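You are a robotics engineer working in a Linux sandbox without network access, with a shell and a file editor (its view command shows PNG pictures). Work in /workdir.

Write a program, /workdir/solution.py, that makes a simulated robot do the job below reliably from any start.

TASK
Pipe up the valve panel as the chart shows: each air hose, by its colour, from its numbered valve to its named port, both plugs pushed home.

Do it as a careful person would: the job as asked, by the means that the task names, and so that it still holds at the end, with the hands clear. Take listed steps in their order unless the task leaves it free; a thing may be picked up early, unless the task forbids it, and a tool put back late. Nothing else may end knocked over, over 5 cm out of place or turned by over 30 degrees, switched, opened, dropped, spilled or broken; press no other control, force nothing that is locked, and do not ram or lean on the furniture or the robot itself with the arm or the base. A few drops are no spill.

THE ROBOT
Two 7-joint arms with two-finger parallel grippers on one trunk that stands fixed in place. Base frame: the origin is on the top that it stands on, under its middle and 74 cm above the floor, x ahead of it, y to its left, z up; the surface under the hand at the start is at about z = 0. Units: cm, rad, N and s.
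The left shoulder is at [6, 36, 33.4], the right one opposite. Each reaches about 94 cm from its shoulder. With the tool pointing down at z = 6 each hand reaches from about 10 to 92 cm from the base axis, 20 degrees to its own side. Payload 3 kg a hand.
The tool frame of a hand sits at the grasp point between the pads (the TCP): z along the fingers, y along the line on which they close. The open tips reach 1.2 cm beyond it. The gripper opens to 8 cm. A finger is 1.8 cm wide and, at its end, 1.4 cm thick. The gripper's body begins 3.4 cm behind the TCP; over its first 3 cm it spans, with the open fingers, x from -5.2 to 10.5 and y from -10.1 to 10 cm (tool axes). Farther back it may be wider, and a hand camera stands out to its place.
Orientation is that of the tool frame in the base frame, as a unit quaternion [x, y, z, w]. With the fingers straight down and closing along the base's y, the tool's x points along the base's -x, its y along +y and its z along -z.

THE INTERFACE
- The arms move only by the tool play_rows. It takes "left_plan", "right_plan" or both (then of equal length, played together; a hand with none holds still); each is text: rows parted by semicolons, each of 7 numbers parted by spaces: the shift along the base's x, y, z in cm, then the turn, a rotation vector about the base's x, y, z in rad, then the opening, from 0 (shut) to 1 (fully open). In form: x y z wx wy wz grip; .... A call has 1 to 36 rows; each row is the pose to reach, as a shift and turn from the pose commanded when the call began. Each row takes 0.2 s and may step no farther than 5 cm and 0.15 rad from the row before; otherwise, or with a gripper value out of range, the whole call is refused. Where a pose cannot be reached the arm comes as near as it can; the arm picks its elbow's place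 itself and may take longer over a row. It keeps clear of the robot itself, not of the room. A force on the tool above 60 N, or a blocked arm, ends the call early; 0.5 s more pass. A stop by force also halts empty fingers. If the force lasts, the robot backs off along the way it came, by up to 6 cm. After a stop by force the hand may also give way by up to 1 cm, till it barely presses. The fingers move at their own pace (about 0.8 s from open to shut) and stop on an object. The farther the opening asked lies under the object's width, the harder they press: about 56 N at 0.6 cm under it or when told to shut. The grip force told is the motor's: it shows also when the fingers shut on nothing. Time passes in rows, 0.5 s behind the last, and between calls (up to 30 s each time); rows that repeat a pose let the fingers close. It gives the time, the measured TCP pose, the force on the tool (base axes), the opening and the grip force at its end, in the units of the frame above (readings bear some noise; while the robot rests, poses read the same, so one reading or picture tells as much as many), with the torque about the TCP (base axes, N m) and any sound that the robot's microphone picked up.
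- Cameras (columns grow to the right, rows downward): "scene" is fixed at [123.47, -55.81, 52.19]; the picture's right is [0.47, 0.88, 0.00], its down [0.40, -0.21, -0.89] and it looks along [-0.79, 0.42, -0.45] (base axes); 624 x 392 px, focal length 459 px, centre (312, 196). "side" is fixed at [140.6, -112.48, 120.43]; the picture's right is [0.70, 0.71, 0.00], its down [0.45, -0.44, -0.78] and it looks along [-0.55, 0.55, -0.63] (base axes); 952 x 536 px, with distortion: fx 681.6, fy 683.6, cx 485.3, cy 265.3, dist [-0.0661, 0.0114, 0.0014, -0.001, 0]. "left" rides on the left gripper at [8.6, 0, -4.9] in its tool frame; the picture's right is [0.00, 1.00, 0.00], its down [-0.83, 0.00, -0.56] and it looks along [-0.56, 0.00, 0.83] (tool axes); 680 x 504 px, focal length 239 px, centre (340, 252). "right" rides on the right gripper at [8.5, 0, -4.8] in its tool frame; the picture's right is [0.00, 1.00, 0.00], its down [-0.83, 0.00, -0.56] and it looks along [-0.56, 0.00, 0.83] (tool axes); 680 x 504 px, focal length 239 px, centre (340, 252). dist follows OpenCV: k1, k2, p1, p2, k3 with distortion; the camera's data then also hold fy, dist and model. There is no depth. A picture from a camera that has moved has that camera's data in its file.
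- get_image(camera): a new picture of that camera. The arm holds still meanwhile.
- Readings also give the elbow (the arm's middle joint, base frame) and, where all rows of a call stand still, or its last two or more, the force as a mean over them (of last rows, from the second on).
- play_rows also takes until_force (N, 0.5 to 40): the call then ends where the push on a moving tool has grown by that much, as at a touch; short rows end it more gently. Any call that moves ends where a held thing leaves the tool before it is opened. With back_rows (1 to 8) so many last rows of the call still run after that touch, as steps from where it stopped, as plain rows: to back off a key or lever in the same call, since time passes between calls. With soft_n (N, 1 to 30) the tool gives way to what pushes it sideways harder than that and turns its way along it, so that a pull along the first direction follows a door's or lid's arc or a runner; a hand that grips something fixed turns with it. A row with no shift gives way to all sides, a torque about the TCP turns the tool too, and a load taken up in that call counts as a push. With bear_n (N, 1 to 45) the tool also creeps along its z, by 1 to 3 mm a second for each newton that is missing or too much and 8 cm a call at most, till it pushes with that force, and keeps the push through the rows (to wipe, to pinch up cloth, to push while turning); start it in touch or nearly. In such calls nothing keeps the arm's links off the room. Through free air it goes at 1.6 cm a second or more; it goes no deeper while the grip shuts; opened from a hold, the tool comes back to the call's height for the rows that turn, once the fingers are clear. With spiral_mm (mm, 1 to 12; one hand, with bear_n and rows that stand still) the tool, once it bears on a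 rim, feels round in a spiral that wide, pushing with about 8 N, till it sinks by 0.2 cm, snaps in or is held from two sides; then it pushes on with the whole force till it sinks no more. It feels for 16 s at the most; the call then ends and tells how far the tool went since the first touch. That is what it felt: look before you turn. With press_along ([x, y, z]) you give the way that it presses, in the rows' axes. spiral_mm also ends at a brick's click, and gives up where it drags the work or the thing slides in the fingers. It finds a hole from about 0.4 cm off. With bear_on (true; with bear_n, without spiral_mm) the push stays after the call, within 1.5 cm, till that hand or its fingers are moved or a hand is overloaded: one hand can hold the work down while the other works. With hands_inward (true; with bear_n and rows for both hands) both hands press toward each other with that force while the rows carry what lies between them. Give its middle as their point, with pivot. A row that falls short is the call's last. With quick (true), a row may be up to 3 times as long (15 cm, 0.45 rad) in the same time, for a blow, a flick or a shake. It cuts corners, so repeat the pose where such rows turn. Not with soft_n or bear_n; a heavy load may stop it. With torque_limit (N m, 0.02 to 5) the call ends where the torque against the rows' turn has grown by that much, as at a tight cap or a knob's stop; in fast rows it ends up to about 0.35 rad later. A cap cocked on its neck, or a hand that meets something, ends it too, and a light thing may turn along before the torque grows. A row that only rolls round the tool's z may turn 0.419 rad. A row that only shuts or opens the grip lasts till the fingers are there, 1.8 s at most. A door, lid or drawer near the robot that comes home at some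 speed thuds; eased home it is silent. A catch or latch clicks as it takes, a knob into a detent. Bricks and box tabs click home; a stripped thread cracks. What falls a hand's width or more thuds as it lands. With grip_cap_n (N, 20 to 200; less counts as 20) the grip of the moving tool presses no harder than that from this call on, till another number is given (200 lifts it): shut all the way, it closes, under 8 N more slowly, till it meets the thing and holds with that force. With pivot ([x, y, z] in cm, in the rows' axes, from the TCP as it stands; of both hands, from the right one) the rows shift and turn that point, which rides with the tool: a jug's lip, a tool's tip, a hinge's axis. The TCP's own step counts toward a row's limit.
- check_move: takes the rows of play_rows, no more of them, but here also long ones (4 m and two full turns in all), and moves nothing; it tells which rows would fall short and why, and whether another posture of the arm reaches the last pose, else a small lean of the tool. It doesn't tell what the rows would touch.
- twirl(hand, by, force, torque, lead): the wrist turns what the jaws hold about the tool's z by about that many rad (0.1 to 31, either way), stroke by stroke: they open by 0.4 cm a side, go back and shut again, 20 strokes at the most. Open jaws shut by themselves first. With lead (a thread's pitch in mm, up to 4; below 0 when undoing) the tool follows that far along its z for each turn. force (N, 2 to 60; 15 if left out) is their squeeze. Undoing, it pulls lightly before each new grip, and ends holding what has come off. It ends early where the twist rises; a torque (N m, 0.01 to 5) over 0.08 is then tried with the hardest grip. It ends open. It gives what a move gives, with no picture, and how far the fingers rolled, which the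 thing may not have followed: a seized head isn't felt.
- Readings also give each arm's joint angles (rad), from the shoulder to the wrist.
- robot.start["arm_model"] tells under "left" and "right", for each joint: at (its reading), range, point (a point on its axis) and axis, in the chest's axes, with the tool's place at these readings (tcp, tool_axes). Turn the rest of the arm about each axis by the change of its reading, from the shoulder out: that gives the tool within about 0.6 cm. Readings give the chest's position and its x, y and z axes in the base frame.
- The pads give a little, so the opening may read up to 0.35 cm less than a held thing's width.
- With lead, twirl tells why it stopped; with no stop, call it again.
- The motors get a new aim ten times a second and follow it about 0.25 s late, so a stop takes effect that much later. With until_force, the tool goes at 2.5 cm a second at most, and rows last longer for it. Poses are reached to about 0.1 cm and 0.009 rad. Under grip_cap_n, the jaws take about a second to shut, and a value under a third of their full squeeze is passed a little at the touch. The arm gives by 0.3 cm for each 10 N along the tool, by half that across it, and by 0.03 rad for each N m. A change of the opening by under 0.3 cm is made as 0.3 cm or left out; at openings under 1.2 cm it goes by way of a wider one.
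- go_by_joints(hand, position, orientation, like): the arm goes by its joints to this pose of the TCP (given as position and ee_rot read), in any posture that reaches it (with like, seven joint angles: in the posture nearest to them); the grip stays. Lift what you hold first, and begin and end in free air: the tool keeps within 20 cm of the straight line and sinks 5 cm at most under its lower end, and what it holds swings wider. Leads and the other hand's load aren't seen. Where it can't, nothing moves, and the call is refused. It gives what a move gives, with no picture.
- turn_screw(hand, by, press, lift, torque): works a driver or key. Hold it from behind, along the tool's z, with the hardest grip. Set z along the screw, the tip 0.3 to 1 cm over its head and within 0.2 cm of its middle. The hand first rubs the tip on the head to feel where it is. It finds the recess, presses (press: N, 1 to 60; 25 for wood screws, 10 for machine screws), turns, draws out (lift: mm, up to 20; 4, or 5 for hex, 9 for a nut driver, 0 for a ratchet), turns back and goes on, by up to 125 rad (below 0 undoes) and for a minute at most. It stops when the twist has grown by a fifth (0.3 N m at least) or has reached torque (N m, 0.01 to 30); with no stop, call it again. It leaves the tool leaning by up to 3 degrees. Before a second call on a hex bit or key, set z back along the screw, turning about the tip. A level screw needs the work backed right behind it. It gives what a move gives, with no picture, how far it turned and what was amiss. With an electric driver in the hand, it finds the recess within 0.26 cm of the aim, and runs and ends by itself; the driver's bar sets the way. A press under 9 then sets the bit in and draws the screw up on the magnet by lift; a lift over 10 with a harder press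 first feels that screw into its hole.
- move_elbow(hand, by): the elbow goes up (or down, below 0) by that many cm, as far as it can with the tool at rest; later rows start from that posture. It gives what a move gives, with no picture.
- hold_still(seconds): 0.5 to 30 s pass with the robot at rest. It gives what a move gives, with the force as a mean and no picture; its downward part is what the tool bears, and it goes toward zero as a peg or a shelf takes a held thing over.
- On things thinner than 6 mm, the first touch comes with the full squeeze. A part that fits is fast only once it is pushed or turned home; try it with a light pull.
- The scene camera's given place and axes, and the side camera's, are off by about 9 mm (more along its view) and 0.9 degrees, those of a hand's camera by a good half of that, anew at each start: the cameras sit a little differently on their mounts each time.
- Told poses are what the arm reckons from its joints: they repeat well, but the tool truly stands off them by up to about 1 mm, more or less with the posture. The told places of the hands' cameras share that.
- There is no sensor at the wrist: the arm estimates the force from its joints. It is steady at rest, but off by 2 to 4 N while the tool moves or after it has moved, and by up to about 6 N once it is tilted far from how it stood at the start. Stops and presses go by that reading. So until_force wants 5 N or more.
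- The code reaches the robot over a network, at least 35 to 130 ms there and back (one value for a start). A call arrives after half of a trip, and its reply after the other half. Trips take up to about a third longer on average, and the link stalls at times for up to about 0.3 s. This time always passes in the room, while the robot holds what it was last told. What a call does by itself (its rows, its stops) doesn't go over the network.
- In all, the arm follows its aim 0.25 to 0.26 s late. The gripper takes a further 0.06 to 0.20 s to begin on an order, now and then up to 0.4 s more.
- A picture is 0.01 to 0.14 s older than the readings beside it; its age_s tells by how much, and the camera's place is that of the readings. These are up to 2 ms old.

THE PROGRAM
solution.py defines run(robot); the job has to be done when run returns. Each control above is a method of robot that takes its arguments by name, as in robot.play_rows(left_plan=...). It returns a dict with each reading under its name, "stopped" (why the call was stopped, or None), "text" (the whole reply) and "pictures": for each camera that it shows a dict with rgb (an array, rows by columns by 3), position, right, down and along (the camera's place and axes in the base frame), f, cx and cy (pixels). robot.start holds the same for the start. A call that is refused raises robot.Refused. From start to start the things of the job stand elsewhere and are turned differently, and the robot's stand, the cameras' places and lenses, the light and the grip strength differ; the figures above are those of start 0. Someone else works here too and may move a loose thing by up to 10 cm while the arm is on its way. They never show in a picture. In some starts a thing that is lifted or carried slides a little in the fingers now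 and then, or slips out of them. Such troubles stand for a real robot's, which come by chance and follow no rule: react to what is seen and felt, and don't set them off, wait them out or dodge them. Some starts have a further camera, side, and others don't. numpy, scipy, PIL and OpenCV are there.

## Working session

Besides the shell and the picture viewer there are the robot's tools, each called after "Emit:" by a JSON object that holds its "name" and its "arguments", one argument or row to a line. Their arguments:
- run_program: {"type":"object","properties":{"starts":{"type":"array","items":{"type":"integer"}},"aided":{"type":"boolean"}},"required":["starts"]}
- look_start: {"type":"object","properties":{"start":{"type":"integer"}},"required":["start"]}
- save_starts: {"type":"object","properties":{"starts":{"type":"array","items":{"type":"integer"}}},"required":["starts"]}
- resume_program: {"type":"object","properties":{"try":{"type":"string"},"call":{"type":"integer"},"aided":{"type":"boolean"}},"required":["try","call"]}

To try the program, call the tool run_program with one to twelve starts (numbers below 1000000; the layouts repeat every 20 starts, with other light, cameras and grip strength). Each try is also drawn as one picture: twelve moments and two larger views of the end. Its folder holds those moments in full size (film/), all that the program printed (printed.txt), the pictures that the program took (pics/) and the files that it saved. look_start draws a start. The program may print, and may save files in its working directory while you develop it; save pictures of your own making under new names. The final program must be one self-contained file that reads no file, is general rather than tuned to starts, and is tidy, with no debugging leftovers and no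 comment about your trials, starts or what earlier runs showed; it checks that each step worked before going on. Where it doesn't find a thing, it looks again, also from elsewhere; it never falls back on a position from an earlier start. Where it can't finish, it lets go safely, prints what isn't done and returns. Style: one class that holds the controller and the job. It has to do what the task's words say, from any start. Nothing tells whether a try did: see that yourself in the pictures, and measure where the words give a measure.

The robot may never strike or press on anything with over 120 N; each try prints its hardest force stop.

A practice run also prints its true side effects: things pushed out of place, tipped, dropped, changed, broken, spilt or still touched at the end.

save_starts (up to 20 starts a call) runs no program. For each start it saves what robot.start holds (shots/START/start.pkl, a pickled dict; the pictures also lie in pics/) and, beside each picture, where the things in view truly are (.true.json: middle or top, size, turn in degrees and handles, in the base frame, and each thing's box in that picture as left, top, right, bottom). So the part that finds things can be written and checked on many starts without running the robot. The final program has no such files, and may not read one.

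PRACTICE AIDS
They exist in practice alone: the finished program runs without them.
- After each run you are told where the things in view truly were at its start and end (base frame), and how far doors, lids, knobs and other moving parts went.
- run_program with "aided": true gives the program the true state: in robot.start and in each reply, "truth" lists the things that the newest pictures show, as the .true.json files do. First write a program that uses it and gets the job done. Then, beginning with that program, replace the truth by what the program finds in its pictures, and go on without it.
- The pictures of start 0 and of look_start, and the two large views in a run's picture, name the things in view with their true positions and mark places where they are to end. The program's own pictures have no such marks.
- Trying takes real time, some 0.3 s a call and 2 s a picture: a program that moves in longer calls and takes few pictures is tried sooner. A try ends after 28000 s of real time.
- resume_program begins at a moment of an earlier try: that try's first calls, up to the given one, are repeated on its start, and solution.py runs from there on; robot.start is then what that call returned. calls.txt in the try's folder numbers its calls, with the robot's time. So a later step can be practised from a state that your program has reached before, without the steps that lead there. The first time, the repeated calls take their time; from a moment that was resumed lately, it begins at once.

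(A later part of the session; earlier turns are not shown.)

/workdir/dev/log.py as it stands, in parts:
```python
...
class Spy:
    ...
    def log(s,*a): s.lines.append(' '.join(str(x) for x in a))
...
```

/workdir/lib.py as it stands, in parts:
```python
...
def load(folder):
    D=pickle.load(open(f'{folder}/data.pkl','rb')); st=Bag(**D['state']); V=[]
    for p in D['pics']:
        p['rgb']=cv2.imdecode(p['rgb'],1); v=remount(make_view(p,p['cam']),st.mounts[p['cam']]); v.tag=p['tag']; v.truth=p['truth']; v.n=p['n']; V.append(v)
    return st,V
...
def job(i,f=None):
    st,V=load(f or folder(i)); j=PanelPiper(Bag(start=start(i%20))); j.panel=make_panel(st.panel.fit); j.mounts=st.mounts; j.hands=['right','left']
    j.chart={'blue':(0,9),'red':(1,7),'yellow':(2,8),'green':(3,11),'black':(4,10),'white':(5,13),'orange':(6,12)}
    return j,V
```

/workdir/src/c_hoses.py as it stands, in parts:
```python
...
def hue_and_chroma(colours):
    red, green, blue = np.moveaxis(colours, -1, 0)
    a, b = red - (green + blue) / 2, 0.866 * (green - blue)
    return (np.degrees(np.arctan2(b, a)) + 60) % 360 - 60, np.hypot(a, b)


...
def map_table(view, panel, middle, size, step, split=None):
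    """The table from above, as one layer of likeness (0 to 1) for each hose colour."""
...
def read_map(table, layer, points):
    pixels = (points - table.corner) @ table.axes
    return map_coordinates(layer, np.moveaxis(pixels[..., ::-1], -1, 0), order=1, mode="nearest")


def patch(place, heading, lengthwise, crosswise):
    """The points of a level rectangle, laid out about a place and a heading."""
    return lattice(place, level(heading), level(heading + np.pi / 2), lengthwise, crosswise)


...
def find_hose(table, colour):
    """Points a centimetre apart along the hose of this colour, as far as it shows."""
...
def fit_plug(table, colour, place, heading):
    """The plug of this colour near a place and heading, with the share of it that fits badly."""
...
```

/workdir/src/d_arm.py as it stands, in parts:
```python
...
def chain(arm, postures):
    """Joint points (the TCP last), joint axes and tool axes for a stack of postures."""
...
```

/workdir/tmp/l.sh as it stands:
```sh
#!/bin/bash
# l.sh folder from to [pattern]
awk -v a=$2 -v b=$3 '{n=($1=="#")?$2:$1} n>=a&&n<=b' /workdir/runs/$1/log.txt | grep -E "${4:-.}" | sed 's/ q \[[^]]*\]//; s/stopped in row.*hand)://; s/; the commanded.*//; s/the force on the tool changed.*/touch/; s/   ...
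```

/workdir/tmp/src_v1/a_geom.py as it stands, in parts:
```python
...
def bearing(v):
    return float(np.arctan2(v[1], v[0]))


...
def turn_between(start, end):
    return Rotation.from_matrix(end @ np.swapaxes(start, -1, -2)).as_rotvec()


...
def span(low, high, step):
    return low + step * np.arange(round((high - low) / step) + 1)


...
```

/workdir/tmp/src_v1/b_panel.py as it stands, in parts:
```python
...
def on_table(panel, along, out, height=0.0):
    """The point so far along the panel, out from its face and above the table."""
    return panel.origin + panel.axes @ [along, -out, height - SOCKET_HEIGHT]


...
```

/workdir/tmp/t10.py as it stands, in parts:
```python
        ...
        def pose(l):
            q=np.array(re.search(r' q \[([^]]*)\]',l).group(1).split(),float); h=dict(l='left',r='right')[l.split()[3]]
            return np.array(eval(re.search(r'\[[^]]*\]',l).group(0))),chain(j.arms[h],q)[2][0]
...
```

```bash
cd /workdir && cat > tmp/t13.py <<'E'
exec(open('lib.py').read())
import re
R=[]
for f in sorted(glob.glob('runs/%s*'%sys.argv[1])):
    L=open(f+'/log.txt').read().split('\n'); i=int(f.split('start')[1]); st=Bag(**pickle.load(open(f+'/data.pkl','rb'))['state']); P=st.panel
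    def pose(l):
        q=np.array(re.search(r' q \[([^]]*)\]',l).group(1).split(),float); h=dict(l='left',r='right')[l.split()[3]]
        return np.array(eval(re.search(r'\[[^]]*\]',l).group(0))),chain(st.arms[h],q)[2][0]
    ok=[]
    for k,l in enumerate(L):
        if l.startswith('#') and ' felt ' in l: p0,R0=pose(L[k-2]); R.append((i,int(l.split()[1]),[])); 
        if l.startswith('#') and (' push ' in l or ' felt ' in l):
            p,R1=pose(L[k-1]); d=turn_between(R0,R1)@P.axes; m=re.search(r'inhand \((\S+).*tilt (\S+)',l)
            R[-1][2].append('%s d%.2f p%.2f y%.2f'%(l.split()[3].split('/')[0],(p-p0)@P.inward-.6,d[0],d[2])+(' %s T%s'%m.groups() if m else '')+' OK'*('True' in l))
            if 'True' in l: ok.append(l.split()[3].split('/')[0])
    print(i,*ok)
pickle.dump(R,open('tmp/R.pkl','wb'))
for i,n,r in [r for r in R if len(r[2])>4 and 'T' in r[2][0]][:int(sys.argv[2])]: print(i,n,' | '.join(r[:1]+r[2:6]).replace('0.','.'))
E
python3 tmp/t13.py 013 22; tmp/l.sh 013_start5 432 441
```

```text
0 28 28 28 28 28 28 38 20 28 28 38 20 28 28
1 38 20 28 28 28 36 28 28 28 28 28 28 28
13 36 36 38 44 28 38 36 36 36 28 36 36 38 28
14 20 20 20 28 28 20 20
2 36 44 36 36 38 36 36 38 38 38 36 36 36 28
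3 28 28 20 28 20 28 20 28 38 20 20 38 28 28
4 38 28 38 36 36 38 36 36 36 44 36 36
5 28 38 20 20 20 20 20 28 20 20 20 20
7 28 20 28 20 20 20 20 20 20 20 20 28 20 20
8 20 38 28 28 28 20 38 28 28 28 28
0 265 0 d.93 p-.02 y-.01 .89 T92 | 28 d.99 p.01 y-.00 .83 T93 | 36 d1.00 p.01 y-.01 .92 T93 | 38 d.99 p.07 y-.02 .93 T93 | 38 d1.49 p-.07 y-.02 .74 T88 OK
0 403 0 d.74 p-.02 y-.01 1.04 T93 | 28 d.86 p-.01 y-.02 1.04 T94 | 36 d.85 p.01 y-.01 1.04 T94 | 38 d.84 p.07 y-.01 1.05 T94 | 38 d1.35 p-.06 y-.02 .94 T87 OK
1 121 0 d.54 p-.02 y.00 .91 T81 | 28 d.69 p.01 y.01 .96 T84 | 36 d.77 p.02 y.02 .97 T85 | 38 d1.51 p.08 y.01 .84 T89 OK
1 685 0 d.90 p.01 y-.01 .99 T92 | 28 d1.03 p.04 y-.02 .96 T93 | 36 d1.36 p.04 y-.01 .64 T93 | 38 d1.95 p.11 y.00 .04 T93 | 38 d2.07 p-.01 y-.01 -.08 T87
1 701 -.45 d.95 p.02 y-.01 .06 T96 | 28 d1.05 p.05 y.01 -.03 T99 | 36 d1.99 p.05 y.00 -1.05 T98 | 38 d1.90 p.12 y.01 -.97 T102 | 38 d2.07 p-.04 y.00 -1.14 T93
1 717 .45 d2.03 p-.01 y.00 -1.05 T95 | 28 d2.02 p.02 y.01 -1.03 T97 | 36 d2.01 p.03 y.01 -1.02 T97 | 38 d1.95 p.09 y.00 -.96 T101 | 38 d2.08 p-.08 y-.00 -1.19 T91
1 851 0 d.40 p-.02 y.00 1.02 T79 | 28 d.47 p.01 y-.00 .96 T81 | 36 d.46 p.02 y-.01 .96 T81 | 38 d.59 p.08 y-.00 1.03 T85 | 38 d.93 p-.07 y-.02 .70 T85
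1 867 -.45 d1.89 p-.02 y-.00 -.08 T93 | 28 d1.90 p.01 y-.01 -.09 T94 | 36 d1.90 p.01 y-.02 -.09 T94 | 38 d1.85 p.08 y-.01 -.05 T94 | 38 d1.99 p-.07 y-.02 -.19 T86
1 883 .45 d1.57 p-.01 y.00 -.12 T96 | 28 d1.88 p.01 y-.00 -.21 T95 | 36 d1.87 p.01 y.00 -.21 T96 | 38 d1.80 p.08 y-.00 -.14 T96 | 38 d1.93 p-.06 y-.01 -.27 T88
13 151 0 d.42 p-.03 y.02 1.22 T85 | 28 d.68 p-.00 y.01 1.25 T87 | 36 d.76 p.00 y.01 1.27 T87 | 38 d1.09 p.06 y-.00 1.35 T90 OK
13 174 0 d.47 p-.03 y.01 .95 T95 | 28 d.60 p.01 y-.00 1.03 T96 | 36 d.60 p.01 y-.00 1.03 T96 | 38 d.55 p.06 y-.01 1.08 T96 | 38 d1.05 p-.07 y.00 .89 T89
13 228 0 d.73 p-.04 y-.00 1.02 T89 | 28 d.92 p-.00 y-.01 1.03 T90 | 36 d.92 p-.01 y-.01 1.03 T90 | 38 d1.01 p.06 y-.01 1.14 T93 | 38 d1.39 p-.10 y-.02 .85 T87 OK
13 408 0 d.54 p-.02 y.01 1.25 T86 | 28 d.66 p.01 y-.01 1.34 T87 | 36 d.78 p.02 y-.01 1.31 T88 | 38 d1.10 p.08 y-.01 1.40 T91 OK
2 166 -.45 d.35 p-.02 y-.03 1.23 T78 | 28 d.34 p.00 y-.04 1.23 T79 | 36 d.36 p.01 y-.04 1.21 T80 | 38 d.43 p.08 y-.05 1.24 T83 | 38 d.63 p-.07 y-.04 1.04 T83
2 297 0 d.74 p-.03 y-.03 .96 T89 | 28 d.97 p-.00 y-.02 1.04 T90 | 36 d.98 p.00 y-.02 1.03 T91 | 38 d.96 p.06 y-.03 1.05 T93 | 38 d1.38 p-.09 y-.02 .82 T87 OK
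2 473 0 d.79 p-.06 y-.05 .96 T87 | 28 d1.00 p-.04 y-.05 .97 T89 | 36 d1.01 p-.04 y-.06 1.05 T89 | 38 d1.19 p.03 y-.04 1.07 T92 | 38 d1.51 p-.12 y-.05 .84 T88 OK
2 497 0 d.68 p-.01 y.00 1.07 T86 | 28 d.95 p.01 y.02 1.09 T87 | 36 d.96 p.02 y.02 1.08 T87 | 38 d1.30 p.09 y.01 1.05 T91 OK
3 393 0 d.94 p.00 y.00 .91 T93 | 28 d1.03 p.01 y.01 .92 T94 | 36 d1.08 p.02 y.00 .97 T94 | 38 d1.04 p.08 y.00 1.01 T94 | 38 d1.71 p-.07 y.01 .74 T89 OK
4 107 0 d.62 p-.03 y.01 .99 T85 | 28 d.74 p-.02 y.02 .98 T85 | 36 d.82 p-.01 y.03 1.00 T86 | 38 d1.26 p.06 y.04 1.07 T90 OK
4 167 0 d.49 p-.01 y.01 1.02 T90 | 28 d.92 p.01 y.01 .99 T91 | 36 d1.02 p.01 y.03 1.00 T91 | 38 d1.02 p.08 y.03 1.10 T93 | 38 d1.53 p-.07 y.01 .90 T89 OK
4 332 0 d.91 p-.03 y.00 .80 T87 | 28 d1.07 p-.01 y.02 .74 T88 | 36 d1.19 p-.00 y.03 .74 T88 | 38 d1.47 p.06 y.03 .85 T92 OK
4 458 0 d.37 p-.02 y-.00 1.13 T74 | 28 d.36 p-.01 y.01 1.14 T75 | 36 d.36 p-.00 y.02 1.15 T75 | 38 d.35 p.07 y.02 1.16 T78 | 38 d.49 p-.08 y.01 1.02 T78
432 900.3 play r [67.41, -12.33, 1.18] F [0.8, 2.7, 3.7] w 3.18 
433 902.1 play r [67.46, -12.41, 1.25] F [2.5, 1.9, 3.1] w 0.45 
# 433 touch 0.56 0.45
434 908.5 play r [66.77, -22.29, 6.66] F [-0.1, 3.0, -2.1] w 0.42 {'until_force': 18} 
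# 434 carried True 0.42 inhand (5.84 -0.04 -2.46) tilt 71
435 909.6 play r [66.85, -22.46, 2.72] F [-0.3, -0.3, -0.1] w 0.42 
436 913.2 play r [66.95, -22.41, 1.06] F [0.6, 0.3, 2.5] w 0.42 {'until_force': 7} touch
437 914.2 play r [66.79, -22.34, 1.05] F [1.7, -0.4, 1.8] w 0.42 
438 915.8 play r [66.77, -22.31, 0.96] F [0.7, -0.3, 0.3] w 2.31 
439 917.8 play r [64.7, -22.61, 11.93] F [0.7, 8.3, -7.0] w 2.43 
440 919.7 go_b r [60.94, -20.0, 20.8] F [-0.2, 1.0, 2.6] w 2.82 dq 0.73 stopped (right hand): the force on the tool passed its limit at 87 N (the read
441 921.9 go_b r [45.81, -14.3, 33.56] F [-0.5, -1.3, 0.4] w 2.82 dq 0.06 
```

```bash
cd /workdir && cat > tmp/t14.py <<'E'
import re,glob,sys,numpy as np
R=[]
for f in sorted(glob.glob('runs/%s*'%sys.argv[1])):
    for seg in open(f+'/log.txt').read().split(' WORK ')[1:]:
        s=re.search(r'(\d+) stereo (\S+) (\S+) (\S+) err \((\S+) (\S+) (\S+)\) tilt (\d+)',seg); t=re.search(r'touch (\S+) (\S+) inhand.*tilt (\d+)',seg); c=re.search(r'carried True.*tilt (\d+)',seg)
        if s and t and c: R.append([f.split('start')[1],*s.groups(),*t.groups(),c.group(1)])
R=np.array(R,float); e=R[:,4]-np.radians(R[:,8]-90)
print(len(R),'pitch err',np.median(e).round(3),e.std().round(3),'height err',np.median(R[:,7]),R[:,7].std().round(2))
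print('start n doubt lift pitch(deg) | true h w tiltgrip tiltcarried')
for r in R[(abs(R[:,12]-90)>4)|(abs(e+.03)>.07)]: print(int(r[0]),int(r[1]),r[2],r[3],round(np.degrees(r[4])),'|',r[8]-90,r[9],r[10],r[11]-90,r[12]-90)
E
python3 tmp/t14.py 013
```

```text
97 pitch err -0.03 0.104 height err -0.13 0.22
start n doubt lift pitch(deg) | true h w tiltgrip tiltcarried
0 127 0.05 0.24 -10 | -7.0 0.79 1.4 -8.0 -8.0
0 176 0.07 0.11 3 | 0.0 0.12 1.48 0.0 0.0
0 196 0.07 -0.02 3 | 0.0 0.14 1.48 0.0 0.0
0 290 0.39 -0.52 45 | -1.0 0.16 1.44 -1.0 -1.0
1 114 0.11 -0.41 -17 | -8.0 0.09 1.48 -8.0 -8.0
1 339 0.03 -0.06 -12 | -8.0 0.07 1.48 -8.0 -8.0
1 844 0.02 -0.07 -15 | -10.0 0.02 1.51 -10.0 -10.0
13 167 0.08 -0.56 -9 | 0.0 0.53 1.36 0.0 6.0
13 337 0.19 -0.04 6 | 0.0 0.03 1.45 0.0 0.0
13 401 0.1 0.7 -12 | -16.0 0.96 1.4 -16.0 -3.0
14 174 0.1 -0.78 -11 | -3.0 0.07 1.46 -3.0 -3.0
2 154 0.09 0.24 -11 | -10.0 0.35 1.48 -10.0 -10.0
2 517 0.2 1.31 1 | 7.0 1.37 1.43 5.0 4.0
4 451 0.07 -0.05 -23 | -18.0 0.09 1.5 -15.0 -14.0
5 130 0.36 -0.17 -17 | -6.0 0.54 1.41 -6.0 -6.0
5 154 0.03 -0.23 -13 | -8.0 0.04 1.5 -8.0 -7.0
7 198 0.12 -1.1 -32 | -11.0 0.74 1.49 -6.0 -6.0
7 475 0.18 -0.39 -19 | -6.0 0.47 1.38 -3.0 -2.0
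8 493 0.1 -0.47 -13 | -6.0 0.12 1.49 -6.0 -6.0
8 533 0.05 0.14 -21 | -20.0 0.59 1.49 -19.0 -19.0
```

```bash
cd /workdir && cat > tmp/t15.py <<'E'
exec(open('lib.py').read())
for i in range(20):
    j,V=job(i); P=j.panel; out=[]
    for v in [v for v in V if v.tag.startswith('run')][:1]:
        T=map_table(v,P,on_table(P,30,22,.6),(130,64),.15); b=T.picture/np.median(T.picture,axis=(0,1)); h,c=hue_and_chroma(b); g=b.mean(-1)
        out.append('split %.0f'%T.split)
        for col in('red','orange','yellow','green','blue','black','white'):
            l=find_hose(T,col); ps=[fit_plug(T,col,w[0],bearing(w[0]-w[3])) for w in(l,l[::-1])]
            m=g*100 if col in('black','white') else h
            out.append(col[:3]+' %.0f:'%np.median(read_map(T,m,l[6:-6]))+','.join('%.0f'%np.median(read_map(T,m,patch(p.place,p.heading,span(-1.3,.3,.2),span(-.3,.3,.15)))) for p in ps))
    print(i,*out)
E
python3 tmp/t15.py
```

```text
0 split 7 red -3:1,2 ora 17:20,20 yel 42:45,47 gre 131:138,136 blu 205:208,210 bla 31:51,55 whi 159:157,162
1 split 12 red 4:5,4 ora 21:21,22 yel 43:46,44 gre 137:142,141 blu 212:212,212 bla 35:40,49 whi 133:140,141
2 split 11 red 3:3,3 ora 19:18,18 yel 40:41,42 gre 134:136,135 blu 210:208,210 bla 40:44,43 whi 144:142,142
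3 split 15 red 6:1,1 ora 24:21,17 yel 45:40,41 gre 146:138,139 blu 214:211,211 bla 41:23,55 whi 149:146,145
4 split 9 red 1:2,2 ora 17:18,23 yel 41:45,42 gre 131:135,134 blu 209:206,207 bla 36:37,49 whi 128:138,137
5 split 9 red 3:-0,1 ora 16:13,15 yel 41:42,40 gre 132:133,133 blu 215:209,210 bla 41:43,20 whi 114:125,123
6 split 11 red 2:4,4 ora 19:23,20 yel 43:45,45 gre 133:137,139 blu 210:210,211 bla 32:42,34 whi 122:122,123
7 split 8 red 1:2,5 ora 15:18,20 yel 41:42,45 gre 131:137,136 blu 211:211,209 bla 42:46,47 whi 128:141,121
8 split 7 red -2:-1,-1 ora 16:18,18 yel 41:44,43 gre 135:134,140 blu 208:204,202 bla 37:43,36 whi 135:137,145
9 split 11 red 3:8,9 ora 20:26,24 yel 43:46,47 gre 135:144,144 blu 213:216,212 bla 44:51,45 whi 146:159,168
10 split 15 red 8:3,4 ora 23:19,19 yel 46:43,43 gre 140:137,134 blu 213:211,211 bla 38:20,51 whi 140:136,133
11 split 13 red 6:1,1 ora 22:19,22 yel 46:42,45 gre 140:136,135 blu 213:208,205 bla 35:34,35 whi 126:141,129
12 split 11 red 3:-0,-0 ora 20:18,18 yel 43:40,40 gre 141:139,138 blu 211:209,207 bla 38:30,48 whi 143:153,143
13 split 12 red 5:3,4 ora 19:18,19 yel 43:42,43 gre 133:132,133 blu 213:208,204 bla 38:41,39 whi 138:157,153
14 split 8 red -0:8,8 ora 17:26,25 yel 41:48,47 gre 135:144,144 blu 208:213,213 bla 33:34,28 whi 134:141,133
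15
16 split 13 red 6:-1,-1 ora 20:17,17 yel 42:36,36 gre 136:133,132 blu 214:208,206 bla 35:35,43 whi 117:121,122
17 split 10 red 3:1,1 ora 19:15,17 yel 37:38,39 gre 134:134,134 blu 213:211,212 bla 39:43,31 whi 117:118,115
18 split 10 red 2:5,5 ora 18:23,23 yel 42:45,46 gre 139:142,143 blu 213:212,213 bla 35:26,30 whi 123:142,134
19 split 9 red 1:3,3 ora 17:18,21 yel 42:43,45 gre 132:135,136 blu 209:210,205 bla 40:38,24 whi 136:137,141
```

```bash
cd /workdir && python3 - <<'E'
import cv2,numpy as np
def g(f,n,c): 
    im=cv2.imread(f'runs/013_start{f}/{n}.jpg')[c[2]:c[3],c[0]:c[1]]; im=cv2.resize(im,(480,290)); cv2.putText(im,f'{f} {n}',(2,12),0,.45,(0,255,255),1); return im
S=(180,660,40,330); H=(100,580,20,310)
cv2.imwrite('tmp/a.png',np.vstack([np.hstack([g(5,'s_335',S),g(5,'h_345',H),g(5,'s_389',S)]),np.hstack([g(8,'s_798',S),g(8,'h_809',H),g(8,'s_702',S)])]))
E
tmp/l.sh 013_start5 343 344;  tmp/l.sh 013_start5 398 399; tmp/l.sh 013_start8 807 808
```

```text
# 344 carried False 0.54 inhand (-12.57 -3.77 -5.19) tilt 62
# 399 carried False 0.51 inhand (6.36 0.15 -2.16) tilt 70
# 808 carried False 0.59[ WARN:0@0.010] global loadsave.cpp:275 findDecoder imread_('runs/013_start5/h_345.jpg'): can't open/read file: check file path/integrity
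Traceback (most recent call last):
  File "<stdin>", line 5, in <module>
  File "<stdin>", line 3, in g
TypeError: 'NoneType' object is not subscriptable
```

View /workdir/tmp/a.png

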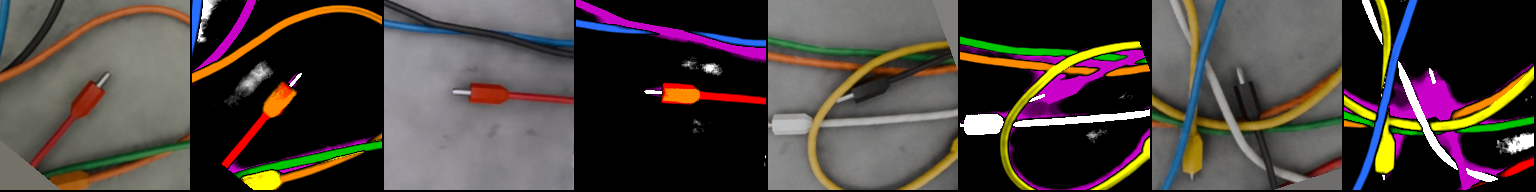

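```bash
cd /workdir && ls runs/013_start5/ | grep "^[ho]_" | tr '\n' ' '; ls runs/013_start8/ | grep "^h_" | tr '\n' ' '; cat > tmp/m2.py <<'E'
import cv2,numpy as np,sys,glob
# m2.py ncols FOLDER:s123 FOLDER:h123 ... (nearest number)
ims=[]
for a in sys.argv[2:]:
    f,n=a.split(':'); p=min(glob.glob(f'runs/{f}/{n[0]}_*.jpg'),key=lambda p:abs(int(p.split('_')[-1][:-4])-int(n[1:])))
    im=cv2.imread(p); im=im[40:330,160:660] if n[0]=='s' else im[:394] if n[0]=='h' else im
    im=cv2.resize(im,(im.shape[1]*290//im.shape[0],290))[:,:500]; im=np.pad(im,((0,2),(0,502-im.shape[1]),(0,0))); cv2.putText(im,p[14:-4],(2,12),0,.45,(0,255,255),1); ims.append(im)
nc=int(sys.argv[1])
while len(ims)%nc: ims.append(ims[0]*0)
cv2.imwrite('tmp/a.png',np.vstack([np.hstack(ims[k:k+nc]) for k in range(0,len(ims),nc)]))
E
python3 tmp/m2.py 3 013_start5:{s335,h345,s389} 013_start8:{s702,s798,h809}; tmp/l.sh 013_start5 341 346;  tmp/l.sh 013_start8 805 810
```

```text
h_343.jpg h_379.jpg h_398.jpg o_344.jpg o_380.jpg o_399.jpg h_210.jpg h_226.jpg h_242.jpg h_552.jpg h_568.jpg h_584.jpg h_733.jpg h_738.jpg h_743.jpg h_777.jpg h_807.jpg h_829.jpg h_896.jpg h_901.jpg h_906.jpg h_926.jpg 341 722.3 play r [56.71, -16.2, 0.56] F [-0.4, 1.2, -0.6] w 0.51 
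# 341 touch -0.01 0.51
342 725.7 play r [56.35, -16.5, 5.59] F [2.2, 8.8, -4.2] w 0.54 {'until_force': 18} touch
# 344 carried False 0.54 inhand (-12.57 -3.77 -5.19) tilt 62
345 727.1 play r [56.87, -16.57, 2.54] F [-1.1, 0.0, -0.6] w 0.51 
346 727.8 play r [56.69, -16.23, 2.52] F [-0.8, -0.1, -0.1] w 0.51 
805 1670.1 play l [36.52, 6.76, 1.0] F [0.8, 0.8, 1.7] w 0.56 
# 805 touch 0.05 0.56
806 1673.1 play l [36.9, 6.64, 5.68] F [7.4, -2.5, -5.0] w 0.59 {'until_force': 18} touch
# 808 carried False 0.59
809 1674.4 play l [36.24, 6.78, 3.22] F [3.2, 0.6, 2.1] w 0.53 
810 1675.1 play l [36.4, 6.78, 2.98] F [-0.8, 3.0, 2.3] w 0.53 
```

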